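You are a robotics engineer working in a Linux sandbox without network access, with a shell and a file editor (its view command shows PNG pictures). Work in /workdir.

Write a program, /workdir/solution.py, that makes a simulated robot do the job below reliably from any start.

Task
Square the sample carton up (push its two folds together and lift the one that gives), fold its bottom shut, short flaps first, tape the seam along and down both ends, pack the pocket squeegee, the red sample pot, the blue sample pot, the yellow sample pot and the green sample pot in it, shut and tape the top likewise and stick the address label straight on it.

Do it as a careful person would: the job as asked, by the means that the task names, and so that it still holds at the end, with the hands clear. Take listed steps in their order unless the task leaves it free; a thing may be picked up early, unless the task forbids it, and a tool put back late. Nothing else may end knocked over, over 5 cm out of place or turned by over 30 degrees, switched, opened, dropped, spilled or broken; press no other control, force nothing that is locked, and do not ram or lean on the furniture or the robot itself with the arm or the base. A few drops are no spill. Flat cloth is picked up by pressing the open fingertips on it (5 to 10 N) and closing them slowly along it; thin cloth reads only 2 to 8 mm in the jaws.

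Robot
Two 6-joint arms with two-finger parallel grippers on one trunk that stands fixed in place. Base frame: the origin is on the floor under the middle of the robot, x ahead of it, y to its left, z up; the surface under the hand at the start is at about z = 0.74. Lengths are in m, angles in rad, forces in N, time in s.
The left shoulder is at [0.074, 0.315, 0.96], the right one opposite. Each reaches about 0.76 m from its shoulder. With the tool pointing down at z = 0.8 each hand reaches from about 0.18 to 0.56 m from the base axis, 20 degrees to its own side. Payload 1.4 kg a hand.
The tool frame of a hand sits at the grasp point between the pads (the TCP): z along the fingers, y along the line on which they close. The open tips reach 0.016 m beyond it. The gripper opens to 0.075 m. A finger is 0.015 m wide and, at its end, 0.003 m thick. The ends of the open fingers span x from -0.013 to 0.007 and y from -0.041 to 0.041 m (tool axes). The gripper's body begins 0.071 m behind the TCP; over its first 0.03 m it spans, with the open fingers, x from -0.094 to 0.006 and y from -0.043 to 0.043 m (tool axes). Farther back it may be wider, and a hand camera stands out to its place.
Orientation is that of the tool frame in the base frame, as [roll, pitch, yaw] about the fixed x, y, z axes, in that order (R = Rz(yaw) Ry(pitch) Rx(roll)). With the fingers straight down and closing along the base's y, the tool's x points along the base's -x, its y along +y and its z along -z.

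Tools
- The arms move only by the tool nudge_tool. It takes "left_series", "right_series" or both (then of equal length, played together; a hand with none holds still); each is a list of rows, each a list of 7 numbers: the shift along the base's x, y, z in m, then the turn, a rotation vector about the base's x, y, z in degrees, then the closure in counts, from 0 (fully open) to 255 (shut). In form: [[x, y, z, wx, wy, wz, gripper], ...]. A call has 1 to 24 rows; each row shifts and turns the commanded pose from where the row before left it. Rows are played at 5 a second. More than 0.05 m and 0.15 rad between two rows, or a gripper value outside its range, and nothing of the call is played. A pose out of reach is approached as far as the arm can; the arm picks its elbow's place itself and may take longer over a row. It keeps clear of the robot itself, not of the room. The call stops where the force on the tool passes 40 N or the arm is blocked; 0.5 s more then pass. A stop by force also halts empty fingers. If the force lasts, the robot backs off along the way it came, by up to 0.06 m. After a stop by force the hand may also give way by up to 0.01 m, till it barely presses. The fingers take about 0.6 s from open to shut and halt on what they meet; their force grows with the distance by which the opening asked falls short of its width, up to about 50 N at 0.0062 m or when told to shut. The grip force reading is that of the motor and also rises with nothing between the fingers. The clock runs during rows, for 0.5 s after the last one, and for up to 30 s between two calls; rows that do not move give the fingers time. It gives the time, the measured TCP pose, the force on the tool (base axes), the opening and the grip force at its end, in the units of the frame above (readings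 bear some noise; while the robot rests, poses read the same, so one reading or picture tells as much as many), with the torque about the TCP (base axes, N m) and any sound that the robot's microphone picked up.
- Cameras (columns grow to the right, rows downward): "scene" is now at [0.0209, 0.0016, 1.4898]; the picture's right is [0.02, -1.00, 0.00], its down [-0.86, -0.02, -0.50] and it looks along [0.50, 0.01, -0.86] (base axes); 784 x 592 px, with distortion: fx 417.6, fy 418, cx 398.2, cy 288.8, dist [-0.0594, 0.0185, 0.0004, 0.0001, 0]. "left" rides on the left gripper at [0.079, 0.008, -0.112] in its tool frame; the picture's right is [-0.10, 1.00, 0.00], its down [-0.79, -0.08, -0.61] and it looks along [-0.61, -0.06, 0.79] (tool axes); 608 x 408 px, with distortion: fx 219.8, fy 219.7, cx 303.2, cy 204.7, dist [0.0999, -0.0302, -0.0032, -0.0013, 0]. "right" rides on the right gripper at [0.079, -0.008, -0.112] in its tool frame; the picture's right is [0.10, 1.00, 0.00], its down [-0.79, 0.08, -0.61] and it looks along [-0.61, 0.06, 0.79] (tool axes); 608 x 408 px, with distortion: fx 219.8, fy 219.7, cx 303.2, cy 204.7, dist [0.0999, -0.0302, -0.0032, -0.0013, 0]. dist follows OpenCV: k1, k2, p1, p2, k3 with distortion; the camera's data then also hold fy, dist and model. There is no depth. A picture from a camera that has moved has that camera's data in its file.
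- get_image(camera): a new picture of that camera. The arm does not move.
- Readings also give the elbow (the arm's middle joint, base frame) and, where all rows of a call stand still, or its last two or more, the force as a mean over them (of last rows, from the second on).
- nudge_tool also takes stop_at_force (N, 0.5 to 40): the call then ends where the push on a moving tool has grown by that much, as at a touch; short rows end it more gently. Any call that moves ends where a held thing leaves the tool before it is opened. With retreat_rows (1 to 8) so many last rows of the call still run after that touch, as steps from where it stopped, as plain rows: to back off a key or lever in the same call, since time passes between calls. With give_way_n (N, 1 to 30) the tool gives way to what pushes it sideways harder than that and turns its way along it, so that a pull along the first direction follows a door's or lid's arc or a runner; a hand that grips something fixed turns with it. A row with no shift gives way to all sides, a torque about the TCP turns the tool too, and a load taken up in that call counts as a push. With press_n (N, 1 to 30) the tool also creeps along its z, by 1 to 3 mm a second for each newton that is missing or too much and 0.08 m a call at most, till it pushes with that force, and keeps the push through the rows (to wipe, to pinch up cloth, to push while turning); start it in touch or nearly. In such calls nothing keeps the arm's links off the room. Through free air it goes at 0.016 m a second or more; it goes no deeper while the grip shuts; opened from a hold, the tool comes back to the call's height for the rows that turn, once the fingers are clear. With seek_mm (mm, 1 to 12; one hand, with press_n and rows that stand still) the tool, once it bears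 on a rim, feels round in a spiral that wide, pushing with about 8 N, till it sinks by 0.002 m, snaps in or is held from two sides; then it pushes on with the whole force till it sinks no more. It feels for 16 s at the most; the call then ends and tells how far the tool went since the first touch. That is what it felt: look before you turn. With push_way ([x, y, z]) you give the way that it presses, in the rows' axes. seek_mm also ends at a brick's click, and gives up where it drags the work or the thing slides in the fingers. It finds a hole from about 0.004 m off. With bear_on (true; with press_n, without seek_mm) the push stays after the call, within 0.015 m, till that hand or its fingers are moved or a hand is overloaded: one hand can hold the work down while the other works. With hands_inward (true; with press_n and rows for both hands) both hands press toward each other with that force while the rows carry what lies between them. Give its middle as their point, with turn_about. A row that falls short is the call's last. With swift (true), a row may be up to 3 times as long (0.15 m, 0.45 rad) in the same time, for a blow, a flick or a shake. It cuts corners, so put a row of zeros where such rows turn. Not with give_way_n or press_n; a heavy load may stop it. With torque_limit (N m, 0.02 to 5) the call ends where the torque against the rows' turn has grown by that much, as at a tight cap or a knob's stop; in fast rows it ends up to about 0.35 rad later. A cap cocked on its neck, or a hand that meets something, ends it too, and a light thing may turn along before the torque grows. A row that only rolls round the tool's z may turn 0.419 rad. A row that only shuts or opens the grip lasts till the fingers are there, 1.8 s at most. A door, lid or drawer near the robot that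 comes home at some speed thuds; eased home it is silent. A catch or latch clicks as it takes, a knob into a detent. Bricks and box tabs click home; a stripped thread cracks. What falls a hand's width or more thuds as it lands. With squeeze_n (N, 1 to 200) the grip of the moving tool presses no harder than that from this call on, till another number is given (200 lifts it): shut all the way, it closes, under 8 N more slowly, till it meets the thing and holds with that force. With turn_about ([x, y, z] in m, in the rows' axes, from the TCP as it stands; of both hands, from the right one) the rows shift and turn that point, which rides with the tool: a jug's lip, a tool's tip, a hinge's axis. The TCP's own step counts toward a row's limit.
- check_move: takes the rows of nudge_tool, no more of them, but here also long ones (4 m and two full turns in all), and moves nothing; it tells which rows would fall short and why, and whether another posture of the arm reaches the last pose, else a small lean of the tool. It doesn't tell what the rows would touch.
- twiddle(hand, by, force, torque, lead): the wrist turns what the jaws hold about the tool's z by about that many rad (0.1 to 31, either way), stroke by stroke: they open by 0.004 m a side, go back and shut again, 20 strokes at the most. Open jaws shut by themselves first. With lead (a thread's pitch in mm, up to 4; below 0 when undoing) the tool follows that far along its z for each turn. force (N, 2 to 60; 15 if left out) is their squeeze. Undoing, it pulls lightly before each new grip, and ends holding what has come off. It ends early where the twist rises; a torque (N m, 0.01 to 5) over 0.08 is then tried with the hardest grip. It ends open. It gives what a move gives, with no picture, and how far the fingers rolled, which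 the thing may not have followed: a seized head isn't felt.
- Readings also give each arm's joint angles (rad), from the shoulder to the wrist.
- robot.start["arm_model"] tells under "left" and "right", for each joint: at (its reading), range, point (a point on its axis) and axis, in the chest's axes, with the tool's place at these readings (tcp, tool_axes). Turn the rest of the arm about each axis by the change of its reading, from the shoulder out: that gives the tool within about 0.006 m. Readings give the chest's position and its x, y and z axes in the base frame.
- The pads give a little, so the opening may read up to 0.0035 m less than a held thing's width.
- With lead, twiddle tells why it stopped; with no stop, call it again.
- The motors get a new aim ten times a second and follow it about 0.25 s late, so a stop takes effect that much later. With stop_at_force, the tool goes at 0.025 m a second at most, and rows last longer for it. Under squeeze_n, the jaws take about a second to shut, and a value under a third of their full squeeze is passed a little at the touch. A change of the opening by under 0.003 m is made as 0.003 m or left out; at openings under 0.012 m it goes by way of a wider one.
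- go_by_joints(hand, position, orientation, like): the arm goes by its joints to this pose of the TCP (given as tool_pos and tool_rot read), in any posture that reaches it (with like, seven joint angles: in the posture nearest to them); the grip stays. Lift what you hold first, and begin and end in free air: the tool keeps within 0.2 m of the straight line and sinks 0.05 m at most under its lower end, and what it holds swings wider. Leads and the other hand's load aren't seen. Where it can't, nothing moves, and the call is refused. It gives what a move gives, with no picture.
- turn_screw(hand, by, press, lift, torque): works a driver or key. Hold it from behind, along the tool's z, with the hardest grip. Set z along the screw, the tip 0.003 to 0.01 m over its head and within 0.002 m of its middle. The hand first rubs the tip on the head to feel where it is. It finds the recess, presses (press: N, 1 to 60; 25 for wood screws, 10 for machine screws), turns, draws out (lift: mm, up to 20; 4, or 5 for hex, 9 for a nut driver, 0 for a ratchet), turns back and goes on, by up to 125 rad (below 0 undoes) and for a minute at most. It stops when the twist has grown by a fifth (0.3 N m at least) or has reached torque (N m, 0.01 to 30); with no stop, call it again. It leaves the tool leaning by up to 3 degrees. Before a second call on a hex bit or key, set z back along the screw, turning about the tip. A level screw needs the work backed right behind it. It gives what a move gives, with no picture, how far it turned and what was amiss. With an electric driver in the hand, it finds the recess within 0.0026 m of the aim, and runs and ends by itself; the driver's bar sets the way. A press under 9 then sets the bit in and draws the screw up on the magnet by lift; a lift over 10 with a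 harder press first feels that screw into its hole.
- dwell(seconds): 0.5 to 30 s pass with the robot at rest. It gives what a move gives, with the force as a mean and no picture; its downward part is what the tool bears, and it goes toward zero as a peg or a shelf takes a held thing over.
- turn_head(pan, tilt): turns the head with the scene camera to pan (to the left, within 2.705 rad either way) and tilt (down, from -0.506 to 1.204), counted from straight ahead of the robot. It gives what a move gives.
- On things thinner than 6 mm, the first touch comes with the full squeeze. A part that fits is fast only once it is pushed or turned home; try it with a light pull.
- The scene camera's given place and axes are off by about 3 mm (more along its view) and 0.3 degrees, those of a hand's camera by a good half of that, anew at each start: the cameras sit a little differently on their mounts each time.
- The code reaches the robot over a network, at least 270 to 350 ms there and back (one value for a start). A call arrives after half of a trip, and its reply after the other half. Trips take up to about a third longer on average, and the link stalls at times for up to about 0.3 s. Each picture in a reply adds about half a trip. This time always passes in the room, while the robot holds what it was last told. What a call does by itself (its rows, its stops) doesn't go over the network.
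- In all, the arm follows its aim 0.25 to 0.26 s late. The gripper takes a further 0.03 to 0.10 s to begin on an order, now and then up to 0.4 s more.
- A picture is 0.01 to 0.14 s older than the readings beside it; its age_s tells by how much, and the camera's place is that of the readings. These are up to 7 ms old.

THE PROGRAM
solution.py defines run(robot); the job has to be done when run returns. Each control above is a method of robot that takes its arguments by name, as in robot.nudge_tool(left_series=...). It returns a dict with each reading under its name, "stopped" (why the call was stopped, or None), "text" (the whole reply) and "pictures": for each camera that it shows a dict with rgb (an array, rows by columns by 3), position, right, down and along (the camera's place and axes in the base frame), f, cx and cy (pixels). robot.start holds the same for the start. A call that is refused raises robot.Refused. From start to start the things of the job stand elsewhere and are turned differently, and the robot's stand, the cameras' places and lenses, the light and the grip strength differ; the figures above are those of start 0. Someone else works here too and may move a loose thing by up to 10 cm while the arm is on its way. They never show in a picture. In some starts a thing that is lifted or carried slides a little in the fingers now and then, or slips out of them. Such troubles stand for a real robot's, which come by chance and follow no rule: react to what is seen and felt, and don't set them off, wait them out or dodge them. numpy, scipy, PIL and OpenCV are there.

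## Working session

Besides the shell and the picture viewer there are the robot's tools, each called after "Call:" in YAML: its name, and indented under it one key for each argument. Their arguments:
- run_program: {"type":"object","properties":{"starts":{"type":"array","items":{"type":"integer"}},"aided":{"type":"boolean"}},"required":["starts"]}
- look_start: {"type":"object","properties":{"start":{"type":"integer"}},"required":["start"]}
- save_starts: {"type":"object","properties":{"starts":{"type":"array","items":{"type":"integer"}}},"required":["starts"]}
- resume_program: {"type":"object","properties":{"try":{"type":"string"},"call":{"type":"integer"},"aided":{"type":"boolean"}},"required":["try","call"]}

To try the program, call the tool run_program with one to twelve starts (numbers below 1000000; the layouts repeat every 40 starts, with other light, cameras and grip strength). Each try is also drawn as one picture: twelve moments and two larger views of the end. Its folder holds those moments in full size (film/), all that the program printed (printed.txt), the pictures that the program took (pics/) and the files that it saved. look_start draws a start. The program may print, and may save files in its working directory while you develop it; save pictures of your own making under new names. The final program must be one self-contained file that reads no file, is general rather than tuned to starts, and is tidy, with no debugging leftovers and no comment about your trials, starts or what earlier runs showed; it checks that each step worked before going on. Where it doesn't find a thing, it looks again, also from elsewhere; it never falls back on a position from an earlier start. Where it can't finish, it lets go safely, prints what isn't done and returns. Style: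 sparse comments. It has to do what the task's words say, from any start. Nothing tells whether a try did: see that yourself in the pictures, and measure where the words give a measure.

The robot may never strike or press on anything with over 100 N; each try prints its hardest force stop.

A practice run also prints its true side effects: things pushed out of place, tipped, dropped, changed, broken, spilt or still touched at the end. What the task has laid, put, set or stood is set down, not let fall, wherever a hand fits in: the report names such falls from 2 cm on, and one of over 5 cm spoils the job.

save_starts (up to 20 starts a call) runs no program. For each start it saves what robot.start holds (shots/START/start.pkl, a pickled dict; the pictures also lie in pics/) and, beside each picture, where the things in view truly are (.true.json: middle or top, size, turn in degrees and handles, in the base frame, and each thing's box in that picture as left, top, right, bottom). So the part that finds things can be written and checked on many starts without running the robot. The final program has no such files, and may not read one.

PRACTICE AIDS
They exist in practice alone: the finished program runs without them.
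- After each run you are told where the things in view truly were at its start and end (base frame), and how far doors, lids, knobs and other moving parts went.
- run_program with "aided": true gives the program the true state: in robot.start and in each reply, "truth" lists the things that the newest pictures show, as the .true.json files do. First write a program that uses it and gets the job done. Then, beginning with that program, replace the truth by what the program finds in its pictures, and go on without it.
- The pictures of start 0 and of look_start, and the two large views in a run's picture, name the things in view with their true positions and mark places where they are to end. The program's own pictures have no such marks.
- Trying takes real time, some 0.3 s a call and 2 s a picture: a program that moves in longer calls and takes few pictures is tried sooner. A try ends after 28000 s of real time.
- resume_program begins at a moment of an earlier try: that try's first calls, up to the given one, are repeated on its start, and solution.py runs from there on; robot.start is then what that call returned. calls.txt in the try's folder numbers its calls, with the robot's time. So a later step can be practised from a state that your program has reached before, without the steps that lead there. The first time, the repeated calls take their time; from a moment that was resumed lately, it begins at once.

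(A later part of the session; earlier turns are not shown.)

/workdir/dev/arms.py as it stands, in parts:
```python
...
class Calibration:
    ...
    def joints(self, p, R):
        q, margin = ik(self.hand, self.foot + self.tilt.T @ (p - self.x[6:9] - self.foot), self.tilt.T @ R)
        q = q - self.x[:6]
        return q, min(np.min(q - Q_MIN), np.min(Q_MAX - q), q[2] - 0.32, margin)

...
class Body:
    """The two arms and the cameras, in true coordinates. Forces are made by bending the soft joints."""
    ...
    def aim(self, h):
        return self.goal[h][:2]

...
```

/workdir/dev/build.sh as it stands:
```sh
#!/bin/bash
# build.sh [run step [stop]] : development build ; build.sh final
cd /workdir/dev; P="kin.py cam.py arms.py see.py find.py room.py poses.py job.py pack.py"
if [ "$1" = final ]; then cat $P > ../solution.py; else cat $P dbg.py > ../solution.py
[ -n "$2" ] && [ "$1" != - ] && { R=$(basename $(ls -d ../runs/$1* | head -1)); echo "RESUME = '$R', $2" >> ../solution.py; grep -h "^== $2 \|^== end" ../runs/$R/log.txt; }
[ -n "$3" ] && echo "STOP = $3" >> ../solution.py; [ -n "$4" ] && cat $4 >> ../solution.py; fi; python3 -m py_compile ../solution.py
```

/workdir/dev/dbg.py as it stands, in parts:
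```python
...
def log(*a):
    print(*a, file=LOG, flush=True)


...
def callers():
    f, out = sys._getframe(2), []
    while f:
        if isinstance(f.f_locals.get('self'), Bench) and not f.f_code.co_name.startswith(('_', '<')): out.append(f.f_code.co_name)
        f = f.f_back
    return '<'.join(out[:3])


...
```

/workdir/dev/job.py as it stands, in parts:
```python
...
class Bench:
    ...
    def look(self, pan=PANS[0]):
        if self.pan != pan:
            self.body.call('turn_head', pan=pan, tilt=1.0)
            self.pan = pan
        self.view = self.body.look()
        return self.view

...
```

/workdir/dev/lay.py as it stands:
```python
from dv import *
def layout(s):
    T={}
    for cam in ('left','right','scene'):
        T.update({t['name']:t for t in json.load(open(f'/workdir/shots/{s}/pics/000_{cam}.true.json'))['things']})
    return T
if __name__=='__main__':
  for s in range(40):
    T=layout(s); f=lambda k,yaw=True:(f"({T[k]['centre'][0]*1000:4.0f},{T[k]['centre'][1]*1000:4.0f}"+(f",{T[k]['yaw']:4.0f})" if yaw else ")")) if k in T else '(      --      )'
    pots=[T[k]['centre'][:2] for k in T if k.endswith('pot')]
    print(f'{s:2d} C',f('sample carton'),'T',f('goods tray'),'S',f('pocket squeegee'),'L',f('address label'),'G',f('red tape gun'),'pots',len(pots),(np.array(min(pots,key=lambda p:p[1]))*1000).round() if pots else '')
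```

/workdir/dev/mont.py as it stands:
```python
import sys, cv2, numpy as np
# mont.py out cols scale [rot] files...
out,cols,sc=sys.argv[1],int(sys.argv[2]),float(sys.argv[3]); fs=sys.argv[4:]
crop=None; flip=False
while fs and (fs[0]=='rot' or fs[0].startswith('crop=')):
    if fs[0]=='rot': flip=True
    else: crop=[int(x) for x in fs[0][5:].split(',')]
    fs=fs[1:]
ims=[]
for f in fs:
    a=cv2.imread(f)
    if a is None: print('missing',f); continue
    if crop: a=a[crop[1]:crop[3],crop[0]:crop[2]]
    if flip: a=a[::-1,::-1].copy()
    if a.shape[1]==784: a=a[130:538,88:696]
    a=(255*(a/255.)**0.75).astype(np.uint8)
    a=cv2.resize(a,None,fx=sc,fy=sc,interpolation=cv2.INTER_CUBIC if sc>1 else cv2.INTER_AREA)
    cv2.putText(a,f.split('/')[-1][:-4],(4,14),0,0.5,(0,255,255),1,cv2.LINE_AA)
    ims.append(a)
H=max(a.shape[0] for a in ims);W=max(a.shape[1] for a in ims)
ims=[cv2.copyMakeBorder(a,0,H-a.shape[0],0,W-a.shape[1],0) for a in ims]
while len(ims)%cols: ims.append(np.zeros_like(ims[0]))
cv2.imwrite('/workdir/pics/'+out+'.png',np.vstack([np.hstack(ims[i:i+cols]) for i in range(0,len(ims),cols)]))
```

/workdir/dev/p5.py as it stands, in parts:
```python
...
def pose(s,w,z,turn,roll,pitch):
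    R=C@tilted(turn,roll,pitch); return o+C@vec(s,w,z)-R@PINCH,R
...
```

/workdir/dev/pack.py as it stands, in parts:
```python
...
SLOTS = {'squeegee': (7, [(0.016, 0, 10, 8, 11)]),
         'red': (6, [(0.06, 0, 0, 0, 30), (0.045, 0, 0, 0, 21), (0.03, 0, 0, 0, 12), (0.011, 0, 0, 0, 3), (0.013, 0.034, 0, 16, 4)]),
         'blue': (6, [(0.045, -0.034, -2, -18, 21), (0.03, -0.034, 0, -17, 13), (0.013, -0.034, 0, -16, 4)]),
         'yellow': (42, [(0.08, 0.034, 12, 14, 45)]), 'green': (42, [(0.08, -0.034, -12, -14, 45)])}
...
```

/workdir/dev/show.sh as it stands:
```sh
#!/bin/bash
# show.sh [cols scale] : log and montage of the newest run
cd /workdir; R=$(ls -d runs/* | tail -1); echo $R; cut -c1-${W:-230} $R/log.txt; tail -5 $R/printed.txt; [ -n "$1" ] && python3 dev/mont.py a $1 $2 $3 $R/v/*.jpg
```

```bash
cd /workdir/dev; cat poses.py; sed -n 1,247p see.py
```

```text
FORWARD = {0: 0.126, 90: 0.0785, 180: 0.0528}
ROLLER, ROLLER_RADIUS = vec(0.139, -0.049, 0), 0.012
WALL, PAD_EDGE = HALF_L + 0.002 + ROLLER_RADIUS, vec(0.007, 0, 0.016)
HUB, GUN_HEIGHT = vec(0.036, 0.009, 0), 0.029
GRIP_AT, GRIP = vec(-0.055, -0.017, -0.006), rot(Y, -15) @ DOWN @ rot(Z, 180)
GUN_BEADS = np.r_[beads((-0.143, -0.017, 0), (-0.03, -0.017, 0), 0.016, 7), [(0.128, -0.04, 0, 0.027), (0.09, -0.02, 0, 0.027)],
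                  np.c_[HUB + ring_edges(0.03)[:, 0], np.full(8, 0.029)]]
RIM = Shape([((s * 0.083, 0, 0.006), (0.003, 0.125, 0.006)) for s in (-1, 1)] + [((0, s * 0.123, 0.006), (0.085, 0.003, 0.006)) for s in (-1, 1)])
WELL = Shape([((s * 0.1245, 0, 0.09), (0.02, 0.115, 0.09)) for s in (-1, 1)] + [((0, s * 0.0945, 0.09), (0.145, 0.02, 0.09)) for s in (-1, 1)])
POT_BEADS = np.c_[np.concatenate([ring_edges(0.024).reshape(-1, 3)[::3] + z * Z for z in (0.007, 0.043)]), np.full(32, 0.003)]
SQUEEGEE_BEADS = np.concatenate([beads((-0.042, y, z), (0.042, y, z), 0.003, 7) for y in (-0.024, 0, 0.024) for z in (0.007, 0.023)])


def held_by(pose, balls):
    """Balls in the axes of a tool."""
    return np.c_[(balls[:, :3] - pose[0]) @ pose[1], balls[:, 3]]


def outline(roll, x):
    points = Carton(roll).points(np.array([x], float))[0][:, ::5].reshape(-1, 3)[::2]
    return np.c_[points, np.full(len(points), 0.004)]


def axes_of(x, height=0.0):
    """The carton's middle at a height over the table, its long axis (to the right) and its short one (away)."""
    o, C = standing_at(x)
    return o + height * Z, C[:, 0], C[:, 1]


def leaning(toward, deg, camera):
    """Tool axes for fingers that point down while the hand leans toward a level direction."""
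    a = np.radians(deg)
    return frame(-unit(toward) * np.sin(a) - Z * np.cos(a), camera)


def touch(point, R, force=(0, 0, 0), tip=TIP):
    return pressing((point - R @ tip, R), force, point)


def homeward(h, point):
    return vec(0.06 - point[0], 0.3 * SIDE[h] - point[1], 0)


def dragging(x, force=0.0, height=0.0):
    """Both closed hands on the flat carton, leaning sideways, where the fingertips grip best."""
    o, u, _ = axes_of(x, 0.012 + height)
    points = {h: o - 0.1 * SIDE[h] * u for h in SIDE}
    return {h: touch(p, leaning(homeward(h, p), np.interp(np.linalg.norm(homeward(h, p)), (0.25, 0.65), (15, 48)), SIDE[h] * cross(homeward(h, p), Z)), -force * Z)
            for h, p in points.items()}


def tube(x, along, across, height):
    """A point given from the middle of the wall on which the carton lies."""
    o, u, w = axes_of(x, height)
    return o + (along - 0.075 * np.cos(np.radians(x[3]))) * u + across * w


def backstop(x, lean, height=-0.003, gap=0.0):
    """The closed left hand on the table against the left fold."""
    _, u, w = axes_of(x)
    return touch(tube(x, -0.107 - gap, -0.015, height), leaning(-u, lean, -w))


def scooping(x, along, height, opening, slope=40):
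    """The right hand's lower fingertip at the flat carton's right fold."""
    _, u, w = axes_of(x)
    R = leaning(u, 90 - slope, -w)
    return touch(tube(x, along, -0.032, height), R, tip=TIP - np.sign(R[2, 1]) * (opening / 2 + 0.003) * Y)


def squeezing(x, length):
    """The lifted right fold between the open fingers, at that distance from the left fold."""
    along, height = vec(-0.105, 0) + length * rot(Z, 20)[:2, 0] - 0.087 * rot(Z, 35)[:2, 0]
    return scooping(x, along, height, 0.075, 35)


def shearing(x, angle, force=0.0, gap=0.0):
    """Upright closed fingers that push the right fold toward the left one, with the walls at that angle."""
    _, u, w = axes_of(x)
    a = np.radians(angle)
    fold = tube(x, 0.105 + 0.152 * np.cos(a), -0.025, 0.004 + 0.152 * np.sin(a))
    inward = unit(tube(x, -0.105, -0.025, 0) - fold)
    point = fold - gap * inward
    return pressing((point + 0.009 * u - min(0.016, fold[2] - TABLE - 0.02) * Z, frame(-Z, -w)), force * inward, point)


def on_tube(x, angle, down=0.0, over=0.0, height=0.0):
    """The closed right hand on the upper wall, pushing down the side walls, which stand at that angle, and across them."""
    _, u, w = axes_of(x)
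    up = rot(w, -angle) @ u
    return touch(tube(x, 0.065, -0.01, 0.005 + height) + 0.152 * up, leaning(u, 38, -w), over * cross(up, w) - down * up)


def clamp(x, height, pitch, force=0.0, gap=0.0):
    """Both closed hands on the middles of the end walls."""
    c, u, w = axes_of(x, height)
    return {h: touch(c - SIDE[h] * (HALF_L + gap) * u, rot(u, pitch) @ leaning(-SIDE[h] * u, 42, -w), force * SIDE[h] * u) for h in SIDE}


def on_short_flap(h, rim, angle, moment=0.0):
    c, u, w = rim
    n, a = -SIDE[h] * u, np.radians(angle)
    out, lever = n * np.cos(a) + Z * np.sin(a), np.interp(angle, (80, 135), (0.06, 0.042))
    point = c + HALF_L * n + lever * (Z * np.cos(a) - n * np.sin(a)) + 0.003 * out - 0.032 * w
    return touch(point, leaning(n, np.interp(angle, (0, 90, 135), (35, 28, 16)), -w), -moment / lever * out)


def on_flap_root(rim, down=0.0, away=0.0, height=0.0):
    """The right hand on the folded short flap at its end, near the crease."""
    c, u, w = rim
    lean = unit(u - 0.6 * w)
    return touch(c + 0.086 * u - 0.028 * w + height * Z, leaning(lean, 40, cross(lean, Z)), away * w - down * Z)


def on_long_flap(rim, side, along, angle, moment, R, pull=0.0):
    """A fingertip on the far (1) or the near (-1) long flap. R makes the tool's axes from the way out of the flap."""
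    c, u, w = rim
    n, a = side * w, np.radians(angle)
    out, up = n * np.cos(a) + Z * np.sin(a), Z * np.cos(a) - n * np.sin(a)
    point = c + 0.004 * Z + along * u + HALF_W * n + 0.058 * up + 0.003 * out
    return touch(point, R(out), -moment / 0.058 * (out + 0.3 * np.cos(a) * up) - pull * n, vec(-0.003, 0, 0.017))


def on_near_flap(rim, angle, moment=0.0):
    return on_long_flap(rim, -1, 0.03, angle, moment, lambda out: leaning(-rim[2], np.interp(angle, (30, 88), (20, 30)), -rim[1]))


def on_far_flap(rim, angle, moment=0.0):
    """The left hand rolls with the flap, so that the side of its fingertip, which grips best, stays on it."""
    z = leaning(rot(Z, -np.interp(angle, (20, 70), (38, 12))) @ -rim[1], np.interp(angle, (0, 20, 45, 70), (73, 67, 54, 44)), X)[:, 2]
    return on_long_flap(rim, 1, 0.06, angle, moment, lambda out: frame(z, cross(out, z)))


def holding_far_flap(rim, angle, moment=0.0, pull=0.0):
    """The left hand turned so that the near flap can pass it."""
    R = leaning(rot(Z, -np.interp(angle, (45, 88), (28, 16))) @ -rim[1], np.interp(angle, (45, 88), (55, 47)), -rim[2])
    return on_long_flap(rim, 1, 0.0, angle, moment, lambda out: R, pull)


def on_seam(top, force=0.0, height=0.0):
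    """The open left hand with a finger on each long flap."""
    c, u, _ = top
    return touch(c - 0.04 * u + height * Z, leaning(-u, 45, -u), -force * Z, PAD_EDGE)


def on_corner(top, force=0.0, height=0.0):
    c, u, w = top
    return touch(c - 0.07 * u + 0.054 * w + height * Z, leaning(w - u, 58, rot(Z, 187) @ u), -force * Z, vec(0.004, 0, 0.016))


def rolling(top, along, height, lean, force=(0, 0, 0)):
    """The gun nose down with its roller there, to lay tape from the right end to the left."""
    c, u, w = top
    point, G = c + along * u + height * Z, rot(w, -lean) @ np.column_stack([-Z, u, -w])
    return pressing((point + G @ (GRIP_AT - ROLLER), G @ GRIP), force, point)


def roller_of(pose):
    return pose[0] + pose[1] @ GRIP.T @ (ROLLER - GRIP_AT)


def on_handle(x, turn=0.0, grip=GRIP):
    o, G = standing_at(x)
    return o + G @ GRIP_AT + GUN_HEIGHT * Z, rot(Z, turn) @ G @ grip


def pinching(point, along, dip, turn):
    """The right hand on the near end of a label that runs that way."""
    across = cross(Z, along)
    return touch(point, rot(across, dip) @ rot(Z, turn) @ frame(along, across))


def laying(middle, along, height, turn):
    """The hand with the label, whose far end lies in its place."""
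    return pinching(middle + (0.057 - np.sqrt(0.1 ** 2 - min(height, 0.064) ** 2)) * along + height * Z, along, 25, turn)


def on_label(h, middle, u, along, force=0.0, height=0.0):
    n = -SIDE[h] * u
    return touch(middle + along * n + height * Z, leaning(n, 45, n), -force * Z, PAD_EDGE)


TABLE = 0.74
PARK = {h: (vec(0.27, 0.52 * SIDE[h], 0.99), rot(Z, 35 * SIDE[h]) @ rot(Y, -25) @ DOWN) for h in SIDE}


def box_corners(lo, hi):
    return np.array([[x, y, z] for x in (lo[0], hi[0]) for y in (lo[1], hi[1]) for z in (lo[2], hi[2])])


def hand_hulls(width):
    """Convex pieces that cover a hand, in tool axes."""
    w = width / 2
    hulls = [box_corners((-0.094, -0.05, -0.11), (0.008, 0.05, -0.069))]
    for s in (-1, 1):
        hulls.append(np.r_[box_corners((-0.013, s * w, 0.016), (0.007, s * (w + 0.004), 0.016)),
                           box_corners((-0.06, s * w, -0.085), (0.008, s * (w + 0.034), -0.06))])
    return hulls


def robot_mask(view, hands=None):
    """Where the robot may stand in front of the table."""
    mask = np.zeros((view.h, view.w), np.uint8)
    ball = box_corners((-1, -1, -1), (1, 1, 1)) * 0.6
    ball = np.r_[ball, np.eye(3), -np.eye(3)]
    solids = [box_corners((-0.1, -0.42, 0.85), (0.165, 0.42, 0.895))]
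    for h, (p, R, width) in view.hands.items():
        if hands is not None and h not in hands:
            continue
        solids += [p + c @ R.T for c in hand_hulls(width)]
        if h != view.name:
            P = chain(h, ik(h, p, R)[0])[2]
            links = [(P[0], P[1], 0.055), (P[1], P[2], 0.055), (P[2], P[3], 0.055), (P[3], P[4], 0.055),
                     (P[4], p + R @ vec(-0.044, 0, -0.1), 0.04),
                     (p + R @ vec(-0.02, 0, -0.13), p + R @ vec(0.085, 0, -0.122), 0.028)]
            solids += [np.r_[a + r * ball, b + r * ball] for a, b, r in links]
    for pts in solids:
        i, j = np.triu_indices(len(pts), 1)
        pts = np.concatenate([pts[i] + t * (pts[j] - pts[i]) for t in np.linspace(0, 1, 7)])
        c = (pts - view.p) @ view.R
        pts = pts[c[:, 2] > 0.45 * np.linalg.norm(c, axis=1)]
        if len(pts) > 2:
            cv2.fillConvexPoly(mask, cv2.convexHull(view.project(pts).astype(np.int32)), 1)
    mask = cv2.dilate(mask, np.ones((7, 7), np.uint8))
    mask[:3] = mask[-3:] = 1
    mask[:, :3] = mask[:, -3:] = 1
    return mask


def brightness(view):
    return cv2.GaussianBlur(np.log(view.rgb.astype(np.float32).mean(2) + 20), (0, 0), 0.8)


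def along_edges(edges, spacing):
    points, tangents = [], []
    for a, b in edges:
        n = max(2, int(np.linalg.norm(b - a) / spacing))
        points += [a + t * (b - a) for t in (np.arange(n) + 0.5) / n]
        tangents += [unit(b - a)] * n
    return np.array(points), np.array(tangents)


def flat_outline():
    """Outline of the flat carton about the middle of its lower long wall, anticlockwise."""
    a, b = 0.1228, 0.1268
    lines = [(-0.1, -a, 0.042, -a), (0.049, -b, 0.25, -b), (0.25, b, 0.049, b), (0.042, a, -0.1, a),
             (0.2513, -b, 0.2513, -0.055), (0.2553, -0.045, 0.2553, 0.045), (0.2513, 0.055, 0.2513, b),
             (-0.1013, a, -0.1013, 0.052), (-0.1053, 0.045, -0.1053, -0.045), (-0.1013, -0.052, -0.1013, -a)]

    def point(u, v):
        return vec(u, v, min(0.013, 0.0075 + (u + 0.105) * 0.035))
    return along_edges([(point(*l[:2]), point(*l[2:])) for l in lines], 0.008)


def on_table(x):
    return vec(x[0], x[1], TABLE), _rz(x[2])


def bright_edges(view, light, mask, points, inward, reach):
    """For each model point the strongest rise in brightness nearby, across its edge."""
    px = view.project(points)
    t = view.project(points + 0.002 * np.cross(inward, Z)) - px
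    normal = np.c_[-t[:, 1], t[:, 0]] / (np.linalg.norm(t, axis=1)[:, None] + 1e-9)
    normal *= np.sign((normal * (view.project(points + 0.002 * inward) - px)).sum(1))[:, None]
    s = np.arange(-reach, reach + 0.1, 0.25)
    line = px[:, None] + normal[:, None] * s[None, :, None]
    where = [line[..., 1], line[..., 0]]
    hidden = map_coordinates(mask, where, order=0, cval=1) > 0
    rise = np.gradient(map_coordinates(light, where, order=1, mode='nearest'), axis=1) * 4 * ~hidden
    k = rise.argmax(1)
    seen = ~hidden[:, len(s) // 2] & ((points - view.p) @ view.R[:, 2] > 0.03)
    return line[np.arange(len(px)), k], normal, seen & (rise.max(1) > 0.03) & (k > 0) & (k < len(s) - 1), seen


def find_flat(view):
    """Place and turn of the flat carton in a picture from the head, and how well it fits (0 to 1)."""
    points, tangents = flat_outline()
    inward = np.cross(Z, tangents)
    light, mask, cell = brightness(view), robot_mask(view), 0.003
    xs, ys = np.arange(-0.05, 0.95, cell), np.arange(-0.7, 0.7, cell)
    grid = np.stack([*np.meshgrid(xs, ys, indexing='ij'), np.full((len(xs), len(ys)), TABLE + 0.012)], -1)
    top = cv2.GaussianBlur(view.sample(grid, light), (0, 0), 1.0)
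    free = view.sample(grid, 1.0 - mask.astype(np.float32)) > 0.99
    gx, gy = [g * free for g in np.gradient(top)]
    i0, i1, j0, j1 = 85, 235, 120, 345
    best = (-1e9,)
    for yaw in np.radians(np.arange(-150, -29, 1.5)):
        R = _rz(yaw)
        score = np.zeros((i1 - i0, j1 - j0), np.float32)
        for (di, dj), n in zip(np.round((points[::2] @ R.T)[:, :2] / cell).astype(int).clip(-85, 95), inward[::2] @ R.T):
            part = np.s_[i0 + di:i1 + di, j0 + dj:j1 + dj]
            score += np.clip(gx[part] * n[0] + gy[part] * n[1], -0.02, 0.06)
        i, j = np.unravel_index(score.argmax(), score.shape)
        best = max(best, (score[i, j], xs[i0 + i], ys[j0 + j], yaw))
    x = np.array(best[1:])
    for reach in (4, 3, 2):
        o, R = on_table(x)
        target, normal, ok, seen = bright_edges(view, light, mask, o + points @ R.T, inward @ R.T, reach)

        def error(x):
            o, R = on_table(x)
            return ((view.project(o + points[ok] @ R.T) - target[ok]) * normal[ok]).sum(1)
        if ok.sum() < 20:
            return x, 0.0
        x = least_squares(error, x, loss='cauchy', f_scale=0.7).x
    return x, (abs(error(x)) < 1.5).sum() / len(points)


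def survey_poses(body, h, flat, count, seed):
    """Varied postures from which the hand's camera sees most of the flat carton."""
    o, R = on_table(flat)
    middle = o + R @ vec(0.075, 0, 0.01)
    rng, found = np.random.default_rng(seed), []
    for _ in range(3000):
        R = rot(Z, -SIDE[h] * rng.uniform(-20, 120)) @ rot(X, rng.uniform(-40, 40)) @ rot(Y, rng.uniform(-40, 25)) @ DOWN
        eye = middle - R @ unit(vec(-0.22, 0, 1)) * rng.uniform(0.29, 0.36)
        p = eye - R @ vec(0.079, 0, -0.112)
        q, margin = body.cal[h].joints(p, R)
        if margin > 0.25 and 0.88 < p[2] < 1.02 and eye[2] > 0.97 and 0.24 < p[0] < middle[0] + 0.04:
            found.append((q, (p, R)))
    chosen = [min(found, key=lambda f: np.linalg.norm(f[0][3:] - vec(1.0, PI / 2, 0)))]
    while len(chosen) < count:
        chosen.append(max(found, key=lambda f: min(np.linalg.norm(f[0] - c[0]) for c in chosen)))
    way = chosen[:1]
    rest = chosen[1:]
    while rest:
        way.append(rest.pop(int(np.argmin([np.linalg.norm(c[0] - way[-1][0]) for c in rest]))))
    return [pose for _, pose in way]


class Survey:
    """Fits both arms and the head's camera to pictures of the flat carton."""

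    def __init__(self, body, view, flat):
        self.body, self.shots = body, []
        self.points, tangents = flat_outline()
        self.inward = np.cross(Z, tangents)
        self.x = np.r_[flat, np.zeros(42)]
        self.sigma = np.r_[1.0, 1.0, 1.0, 0.003, 0.003, 0.005, np.radians([0.25] * 3), Calibration.SIGMA, Calibration.SIGMA]
        self.prior = self.x.copy()
        self.add(view)

    @staticmethod
    def part(h):
        return np.s_[9:27] if h == 'left' else np.s_[27:45]

    def place(self, view, x):
        if view.name == 'scene':
            p, R = view.given
            view.p, view.R = p + R @ x[3:6], R @ expm(x[6:9])
        else:
            view.p, view.R = Calibration(view.name, x[self.part(view.name)]).camera(view.reading, *view.given)

    def error(self, shot, x):
        view, target, normal, ok = shot
        self.place(view, x)
        o, R = on_table(x)
        return ((view.project(o + self.points[ok] @ R.T) - target[ok]) * normal[ok]).sum(1)

    def solve(self, shots, free, scale):
        def full(y):
            x = self.x.copy()
            x[free] = y
            return x

        def errors(y):
            x = full(y)
            e = np.concatenate([self.error(s, x) for s in shots]) / scale
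            return np.r_[0.5 * np.sign(e) * np.sqrt(np.log1p(e * e)), ((x - self.prior) / self.sigma)[free]]
        return full(least_squares(errors, self.x[free], x_scale=self.sigma[free].clip(0, 0.05), max_nfev=12).x)

    def match(self, view, light, mask, x, reach):
        self.place(view, x)
        o, R = on_table(x)
        *found, seen = bright_edges(view, light, mask, o + self.points @ R.T, self.inward @ R.T, reach)
        return (view, *found), seen.sum()

    def add(self, view):
        light, mask = brightness(view), robot_mask(view)
        if view.name == 'scene':
            for reach in (5, 3, 2):
                shot = self.match(view, light, mask, self.x, reach)[0]
                self.x = self.solve(self.shots + [shot], np.s_[:9], 1.0)
            self.shots.append(shot)
            return True
        known = [s for s in self.shots if s[0].name == view.name]
        free, before, best = self.part(view.name), self.x, (0.6, None, None)
        for reaches in ((8, 5, 3, 2), (28, 18, 12, 8, 5, 3, 2), (16, 12, 8, 5, 3, 2)):
            self.x = before
            for reach in reaches:
                shot, seen = self.match(view, light, mask, self.x, reach)
                self.x = self.solve(known + [shot], free, max(1.0, reach / 4))
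            share = (abs(self.error(shot, self.x)) < 1.5).sum() / max(seen, 60)
            if share > best[0]:
                best = share, self.x, shot
            if share > 0.9:
                break
        self.x = before
        if best[1] is None:
            return False
        self.x = best[1]
        self.shots.append(best[2])
        self.apply()
        return True

    def apply(self):
        for h in SIDE:
            self.body.cal[h] = Calibration(h, self.x[self.part(h)].copy())
            self.body.goal[h] = pressing(self.body.cal[h].true(*self.body.sent[h]))
        self.body.head = self.x[3:9].copy()

    def finish(self):
        self.x = self.solve(self.shots, np.s_[:], 1.0)
        self.apply()
        return self.x[:3].copy()


def swing(body, **goals):
    """Moves through free air, evenly in the joints."""
    ways = {}
    for h, goal in goals.items():
        q0, q1 = (body.cal[h].joints(*pose[:2])[0] for pose in (body.aim(h), goal))
        body.trim[h] = np.zeros(6)
        ways[h] = q0, q1
    n = max(int(np.ceil(np.abs(q1 - q0).max() / 0.095)) for q0, q1 in ways.values()) + 1
    return body.move(**{h: [body.cal[h].true(*chain(h, q0 + (q1 - q0) * (k + 1) / n)[:2]) for k in range(n)]
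                        for h, (q0, q1) in ways.items()}, step=0.049, turn=0.148)
```

```bash
cd /workdir; python3 dev/mont.py a 2 1 runs/062_start16/film/05_1119s.png runs/062_start16/film/06_1142s.png runs/062_start16/film/07_1168s.png runs/062_start16/film/11_1244s.png; python3 -c "
import cv2
for f in ['pics/a.png','pics/a.jpg']:
    im=cv2.imread(f)
    print(f, None if im is None else im.shape)
"; cat dev/p1.py; cat dev/ov.py
```

```text
pics/a.png (800, 1280, 3)
pics/a.jpg None
from dv import *
from lay import layout
F4=pickle.load(open('f4.pkl','rb'))
class FakeRobot:
    Refused=Exception
    start={f'{h}_{k}':v for h in SIDE for k,v in (('tool_pos',PARK[h][0]),('tool_rot',Rotation.from_matrix(PARK[h][1]).as_euler('xyz')),('gripper_width',0.))}
def world(s):
    T=layout(s); j=Job(FakeRobot()); X_=lambda k:vec(*T[k]['centre'][:2],T[k]['yaw'])
    po,e,fl=F4[s]; q=X_('pocket squeegee'); L=X_('address label')
    j.things['squeegee']=SQUEEGEE,q; j.things['feeder']=FEEDER,L
    j.things['tray']=RIM,vec(*q[:2]+.078*rot(Z,q[2]-3)[:2,1],q[2]-3)
    for c in POTS:
        if c+' sample pot' in T: j.things[c]=POT,X_(c+' sample pot')
    j.things['gun']=GUN,X_('red tape gun') if 'red tape gun' in T else vec(L[0]-.1,L[1]-.165,5); j.gun_home=j.things['gun'][1]
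    c=X_('sample carton') if 'sample carton' in T else fl[0]*(1,1,57.3)
    j.things['carton']=Carton(0),flat_carton(c/(1,1,57.3)); j.room.edge=e
    if po is None or po[1,1]-po[0,1]<.39: x=e+.41 if e>.22 else min(L[0]+.1,.6); po=np.array([[x,c[1]-.29],[x,c[1]+.13]])
    j.room.add_poster(po); j.foot=po.mean(0)
    return j
if __name__=='__main__':
  for s in map(int,sys.argv[1:]) if sys.argv[1:] else range(40):
    j=world(s); out=f'{s:2d} e{j.room.edge*1000:.0f} p{j.foot[0]*1000:.0f}'; t0=time.time()
    j.carry=j.slide=lambda spot:j.expect(spot)
    def stage(tag,need,usual):
        global out
        j.arrange(need,usual); x=j.carton
        out+=f' |{tag} {x[0]*1000:.0f},{x[1]*1000:.0f},{x[2]:.0f}:{min(need(x),j.standing_room(j.roll,x),j.clamp_pitch(j.roll,x)[0] if x[3]>45 else 1)*1000:.0f}'
    stage('sq',j.squaring_room,(.38,-.12,-95))
    j.expect((.41,-.06,-90),90,90); stage('tp',j.taping_room,(.43,-.085,-54))
    j.expect((.41,-.06,-90),270,90); stage('pk',j.packing_room,(.36,-.04,-62)); stage('tp',j.taping_room,(.43,-.085,-54))
    j.expect(short=90,long=90); j.grip_for_label=j.label_grip(j.things['feeder'][1]); stage('lb',j.labelling_room,(.41,-.06,-90))
    print(out,f'{j.grip_for_label[0]*1000:.0f}',j.grip_for_label[1:],f'{time.time()-t0:.0f}s',flush=True)
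from dv import *
# ov.py run n... : crops round the carton with the expected model
from f2 import draw
ims=[]
for n in sys.argv[2:]:
    v=lv(sys.argv[1],int(n)); r,x=v.things['carton']
    im=draw(v,Carton(r),x,2,130,100) if v.name=='scene' else cv2.resize(v.rgb[::-1,::-1,::-1],(520,349),interpolation=cv2.INTER_AREA)
    cv2.putText(im,n,(3,14),0,0.5,(0,255,255),1); ims.append(im)
sheet('b',ims,min(3,len(ims)))[ WARN:0@0.021] global loadsave.cpp:275 findDecoder imread_('pics/a.jpg'): can't open/read file: check file path/integrity
```

View /workdir/pics/a.png

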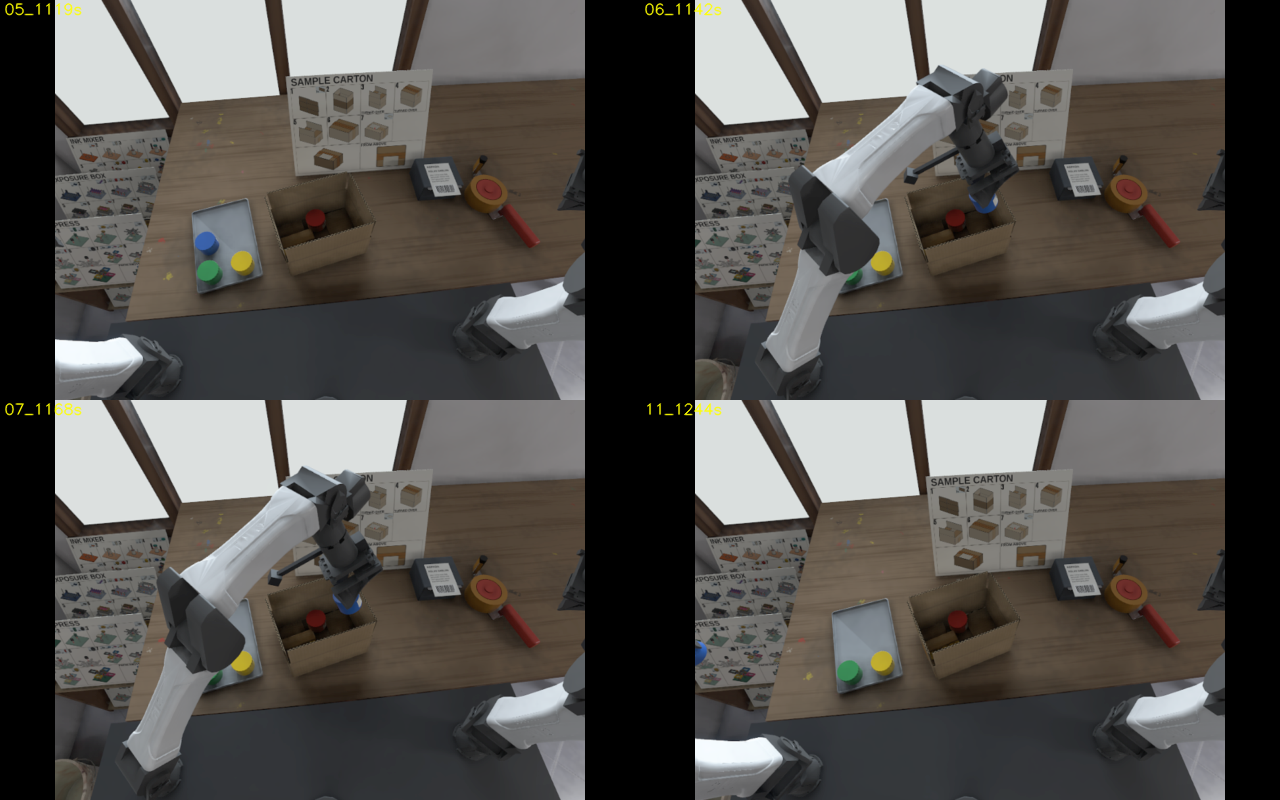

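```bash
cd /workdir/dev; python3 ov.py 062 510 512 525 536 577
```

```text
(no output)
```

View /workdir/pics/b.png

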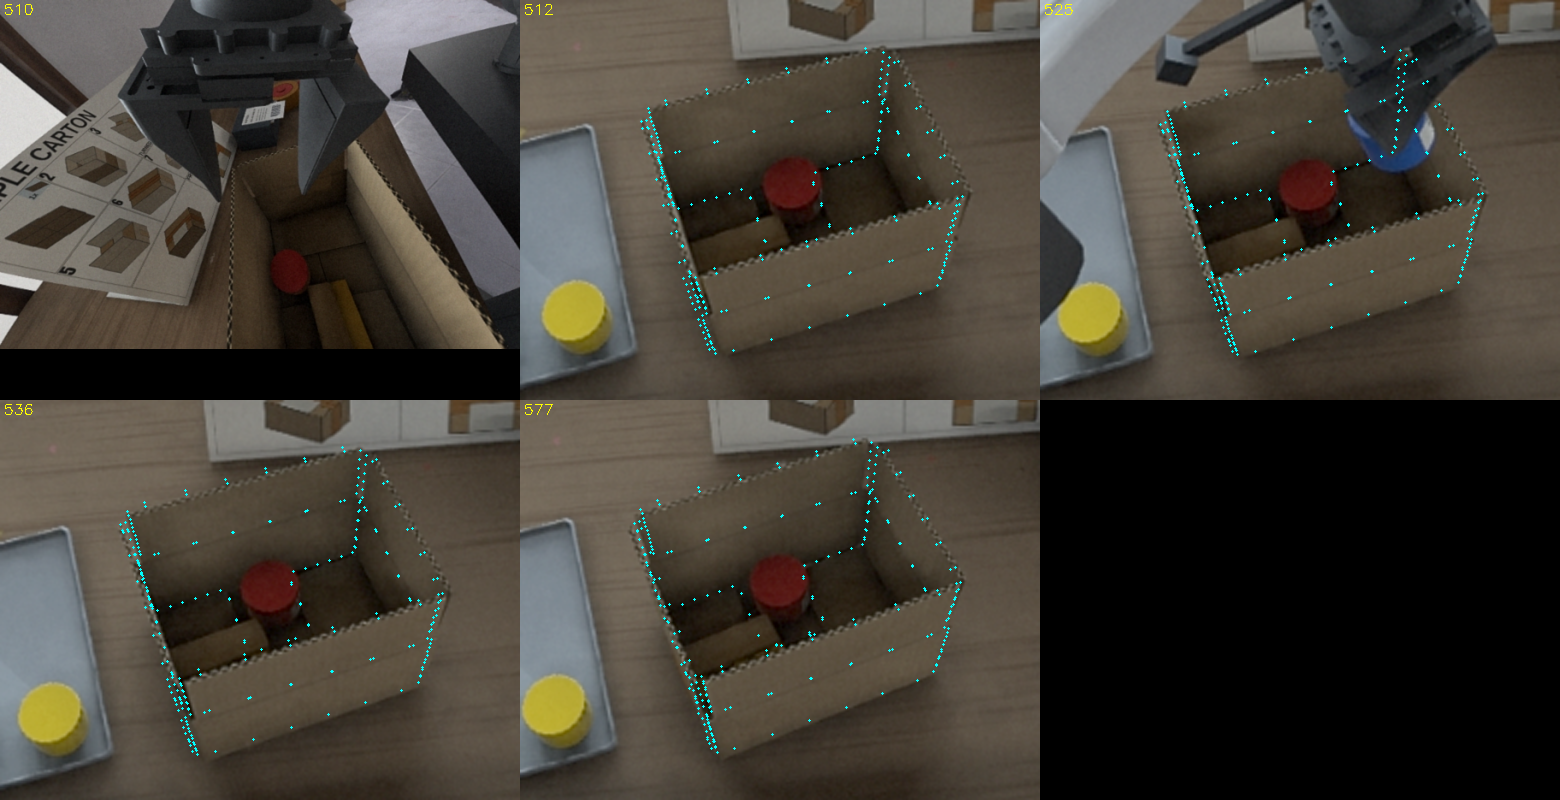

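```bash
cd /workdir/dev; cat > x1.py <<'EOF'

_old_move = Body.move
def _probe(b, **kw):
    r = _old_move(b, **kw)
    if callers().startswith('lower_in') and b.pose('left')[0][2] - b.aim('left')[0][2] > 0.011 and b.aim('left')[0][2] < .88:
        JOB.look(); b.look('left'); JOB.look(-.35)
        log('  blocked', b.pose('left'), b.aim('left'), b.last['left_force'], b.last['left_moment'], b.cal['left'].joints(*b.pose('left'))[0] - b.cal['left'].joints(*b.aim('left'))[0])
        log('  truth', {k: t['now'] for k, t in b.robot.truth.items() if 'now' in t})
        SLOTS['blue'] = (6, [(0.06, -0.005, 0, 0, 30), (0.045, -0.02, 0, -8, 21), (0.03, -0.034, 0, -17, 13), (0.013, -0.034, 0, -16, 4)])
    return r
Body.move = _probe
EOF
./build.sh 062 10 13 x1.py
```

```text
== 10 pack the blue pot call 513 t=1121 real 135
```

Call:
resume_program:
  try: "062_start16"
  call: 513
  aided: true

```text
start 16: the program ran to its end; ended at 1313 s after 107 calls; force stops 0; side effects: none; picture: runs/063_start16/film.png
truly, at the start (base frame, m): sample carton middle [0.407, -0.03, 0.742], turned -85.0 degrees; pocket squeegee middle [0.456, 0.258, 0.755], turned 105.0 degrees; sample carton inside top [0.363, -0.034, 0.818], turned -85.0 degrees; red sample pot middle [0.387, 0.2, 0.765], turned 90.0 degrees; blue sample pot middle [0.37, 0.285, 0.765], turned 99.0 degrees; yellow sample pot middle [0.304, 0.183, 0.765], turned 108.0 degrees; green sample pot middle [0.287, 0.268, 0.765], turned 117.0 degrees; address label middle [0.483, -0.394, 0.815], turned -91.0 degrees; sample carton front bottom flap middle [0.319, -0.038, 0.742], turned to 0.0 degrees (shut 90.0, open 0.0); sample carton left bottom flap middle [0.32, -0.007, 0.748], turned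 to 0.0 degrees (shut 90.0, open 0.0); sample carton back bottom flap middle [0.331, -0.187, 0.751], turned to 0.0 degrees (shut 90.0, open 0.0); goods tray middle [0.379, 0.243, 0.746], turned 102.0 degrees; sample carton left wall middle [0.405, 0.0, 0.748], turned to 2.0 degrees (shut 90.0, open 0.0); sample carton back wall middle [0.419, -0.18, 0.751], turned to 178.0 degrees (shut 90.0, open 0.0); sample carton left top flap middle [0.49, 0.006, 0.748], turned to 0.0 degrees (shut 90.0, open 0.0); sample carton front top flap middle [0.496, -0.023, 0.742], turned to 0.0 degrees (shut 90.0, open 0.0)
truly, at the end (base frame, m): sample carton middle [0.416, -0.01, 0.792], turned -64.0 degrees; pocket squeegee middle [0.323, 0.008, 0.758], turned -62.0 degrees; sample carton inside top [0.347, -0.043, 0.748], turned -64.0 degrees; red sample pot middle [0.393, -0.03, 0.766], turned 38.0 degrees; blue sample pot middle [0.327, -0.071, 0.767], turned 45.0 degrees; yellow sample pot middle [0.304, 0.183, 0.765], turned 108.0 degrees; green sample pot middle [0.287, 0.268, 0.765], turned 117.0 degrees; address label middle [0.483, -0.394, 0.815], turned -91.0 degrees; sample carton right top flap middle [0.396, -0.143, 0.877], turned to -1.5 degrees (shut 90.0, open 0.0); sample carton left top flap middle [0.302, 0.05, 0.877], turned to 0.1 degrees (shut 90.0, open 0.0); sample carton left wall middle [0.302, 0.05, 0.792], turned to 87.6 degrees (shut 90.0, open 0.0); sample carton right wall middle [0.395, -0.142, 0.792], turned to 87.6 degrees (shut 90.0, open 0.0); sample carton left bottom flap middle [0.32, 0.016, 0.746], turned to 89.9 degrees (shut 90.0, open 0.0); sample carton back top flap middle [0.282, -0.082, 0.881], turned to 1.1 degrees (shut 90.0,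 open 0.0); sample carton right bottom flap middle [0.377, -0.109, 0.746], turned to 89.9 degrees (shut 90.0, open 0.0); sample carton front top flap middle [0.416, -0.01, 0.881], turned to 0.4 degrees (shut 90.0, open 0.0)
truly, parts that move: sample carton front bottom flap turns from 90 (shut) to 0 (open) degrees: 0 at the start, 0 to 90.2 on the way, 90.1 at the end; sample carton left bottom flap turns from 90 (shut) to 0 (open) degrees: 0 at the start, 0 to 90 on the way, 89.9 at the end; sample carton back bottom flap turns from 90 (shut) to 0 (open) degrees: 0 at the start, 0 to 90.2 on the way, 90.2 at the end; sample carton left wall turns from 90 (shut) to 0 (open) degrees: 2 at the start, 2 to 87.6 on the way, 87.6 at the end; sample carton back wall turns from 90 (shut) to 0 (open) degrees: 178 at the start, 92.4 to 178 on the way, 92.4 at the end; sample carton left top flap turns from 90 (shut) to 0 (open) degrees: 0 at the start, -1.5 to 1.2 on the way, 0.1 at the end; sample carton front top flap turns from 90 (shut) to 0 (open) degrees: 0 at the start, 0 to 0.7 on the way, 0.4 at the end; sample carton right top flap turns from 90 (shut) to 0 (open) degrees: -0 at the start, -7.5 to -0 on the way, -1.5 at the end
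```

```bash
cd /workdir/dev; W=330 ./show.sh | tail -50; ls ../runs/063*/v
```

```text
       [ 0.843 ,  0.229 , -0.4867],
       [-0.5   ,  0.    , -0.866 ]])) [-1.2, 1.6, 3.1] [-0.19, -0.18, 0.06] [-0.0031 -0.0319 -0.0133 -0.0295 -0.0034 -0.0044]
  truth {'sample carton front bottom flap': 90.1, 'sample carton left bottom flap': 89.9, 'sample carton back bottom flap': 90.2, 'sample carton left wall': 87.6, 'sample carton back wall': 92.4, 'sample carton left top flap': -1.4, 'sample carton front top flap': 0.4, 'sample carton back top flap': 1.1, 'sample carton right bot
  #561 lower_in failed
  #564 see_carton [358 -34 -69.8 88.7 0 0 0 0] 0.64  | T 
  way room [7, 7, 7, 10, 13, 14, 14, 14, 15, 27, 41]
  #577 look [352 -46 792] -152.9 bb=90 bw=92 Fb=90 rb=90 rt=-4 rw=88
  #580 look [352 -46 792] -152.9 bb=90 bw=92 Fb=90 rb=90 rt=-4 rw=88
  blocked (array([ 0.3805, -0.0968,  0.8196]), array([[-0.2718,  0.9401,  0.2058],
       [ 0.7836,  0.3403, -0.5197],
       [-0.5586,  0.02  , -0.8292]])) (array([ 0.3716, -0.0861,  0.7976]), array([[-0.2996,  0.9383,  0.173 ],
       [ 0.8126,  0.3459, -0.4691],
       [-0.5   ,  0.    , -0.866 ]])) [-0.3, 1.0, 2.8] [-0.11, -0.14, 0.04] [-0.0026 -0.038  -0.0043 -0.0288 -0.0086 -0.0052]
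  truth {'sample carton front bottom flap': 90.1, 'sample carton left bottom flap': 89.9, 'sample carton back bottom flap': 90.2, 'sample carton left wall': 87.6, 'sample carton back wall': 92.4, 'sample carton left top flap': -1.5, 'sample carton front top flap': 0.4, 'sample carton back top flap': 1.1, 'sample carton right bot
  #581 lower_in failed
  #584 see_carton [352 -40 -63.6 88.7 0 0 0 0] 0.65  | T 
  way room [7, 7, 7, 10, 13, 14, 14, 14, 15, 26, 38]
  way room [-4, 5, 6, 9, 12, 14, 14, 15, 15, 15, 14]
  #602 see_carton [351 -41 -63.8 88.7 0 0 0 0] 0.68  | T 
  put_in True {'s': '[-58 -1 758.0 0.0 1]', 'r': '[7 44 766.0 5.0 0]', 'b': '[13 -33 767.0 5.0 0]'}
== 11 pack the yellow pot call 603 t=1278 real 306
  !! #606 begin<take<carry left margin -0.10 at 27/28 j4
  #607 still_there 0.46
  #610 see_carton [351 -46 -64.2 88.7 0 0 0 0] 0.62  | T rw=88
  #612 nudge_tool ["left hand out of reach, approached as far as the arm can: row 14 (row 14: the arm would meet the robot's body; short by 0.025 m and 0.07 rad)"]
  !! #612 begin<take<carry left margin -0.10 at 27/28 j4
  #615 nudge_tool ["left hand out of reach, approached as far as the arm can: row 1 (row 1: the arm would meet the robot's body; short by 0.025 m and 0.07 rad)"]
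  !! #615 begin<take<carry left margin -0.10 at 0/1 j4
  #618 nudge_tool ["left hand out of reach, approached as far as the arm can: row 1 (row 1: the arm would meet the robot's body; short by 0.012 m and 0.035 rad)"]
  !! #618 begin<take<carry left margin -0.10 at 1/2 j4
g
    r = f(*a, **k)
  File "solution.py", line 1534, in arrange
    (self.carry if self.carton[3] > 45 else self.slide)(best)
    ~~~~~~~~~~~~~~~~~~~~~~~~~~~~~~~~~~~~~~~~~~~~~~~~~~~^^^^^^
  File "solution.py", line 1565, in carry
    x, pitch = self.take(lambda x: self.clamp_pitch(self.roll, x, spot)[1])
               ~~~~~~~~~^^^^^^^^^^^^^^^^^^^^^^^^^^^^^^^^^^^^^^^^^^^^^^^^^^^
  File "solution.py", line 1551, in take
    x = self.begin(lambda x: clamp(x, height, pitch(x), 0, 0.02), 0.08, need, usual)
  File "solution.py", line 1495, in begin
    self.room.travel(**{h: way[-1] for h, way in ways.items()})
    ~~~~~~~~~~~~~~~~^^^^^^^^^^^^^^^^^^^^^^^^^^^^^^^^^^^^^^^^^^^
  File "solution.py", line 1091, in travel
    return self.arrive(even)
           ~~~~~~~~~~~^^^^^^
  File "solution.py", line 1104, in arrive
    raise Trouble('an arm is blocked')
<run_path>.Trouble: an arm is blocked

0514_scene.pkl
0517_left.pkl
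0527_scene.pkl
0537_scene.pkl
0538_left.pkl
0540_scene.pkl
0544_scene.pkl
0546_scene.pkl
0557_scene.pkl
0558_left.pkl
0560_scene.pkl
0564_scene.pkl
0566_scene.pkl
0577_scene.pkl
0578_left.pkl
0580_scene.pkl
0584_scene.pkl
0586_scene.pkl
0600_left.pkl
0602_scene.pkl
0607_scene.pkl
0610_scene.pkl
```

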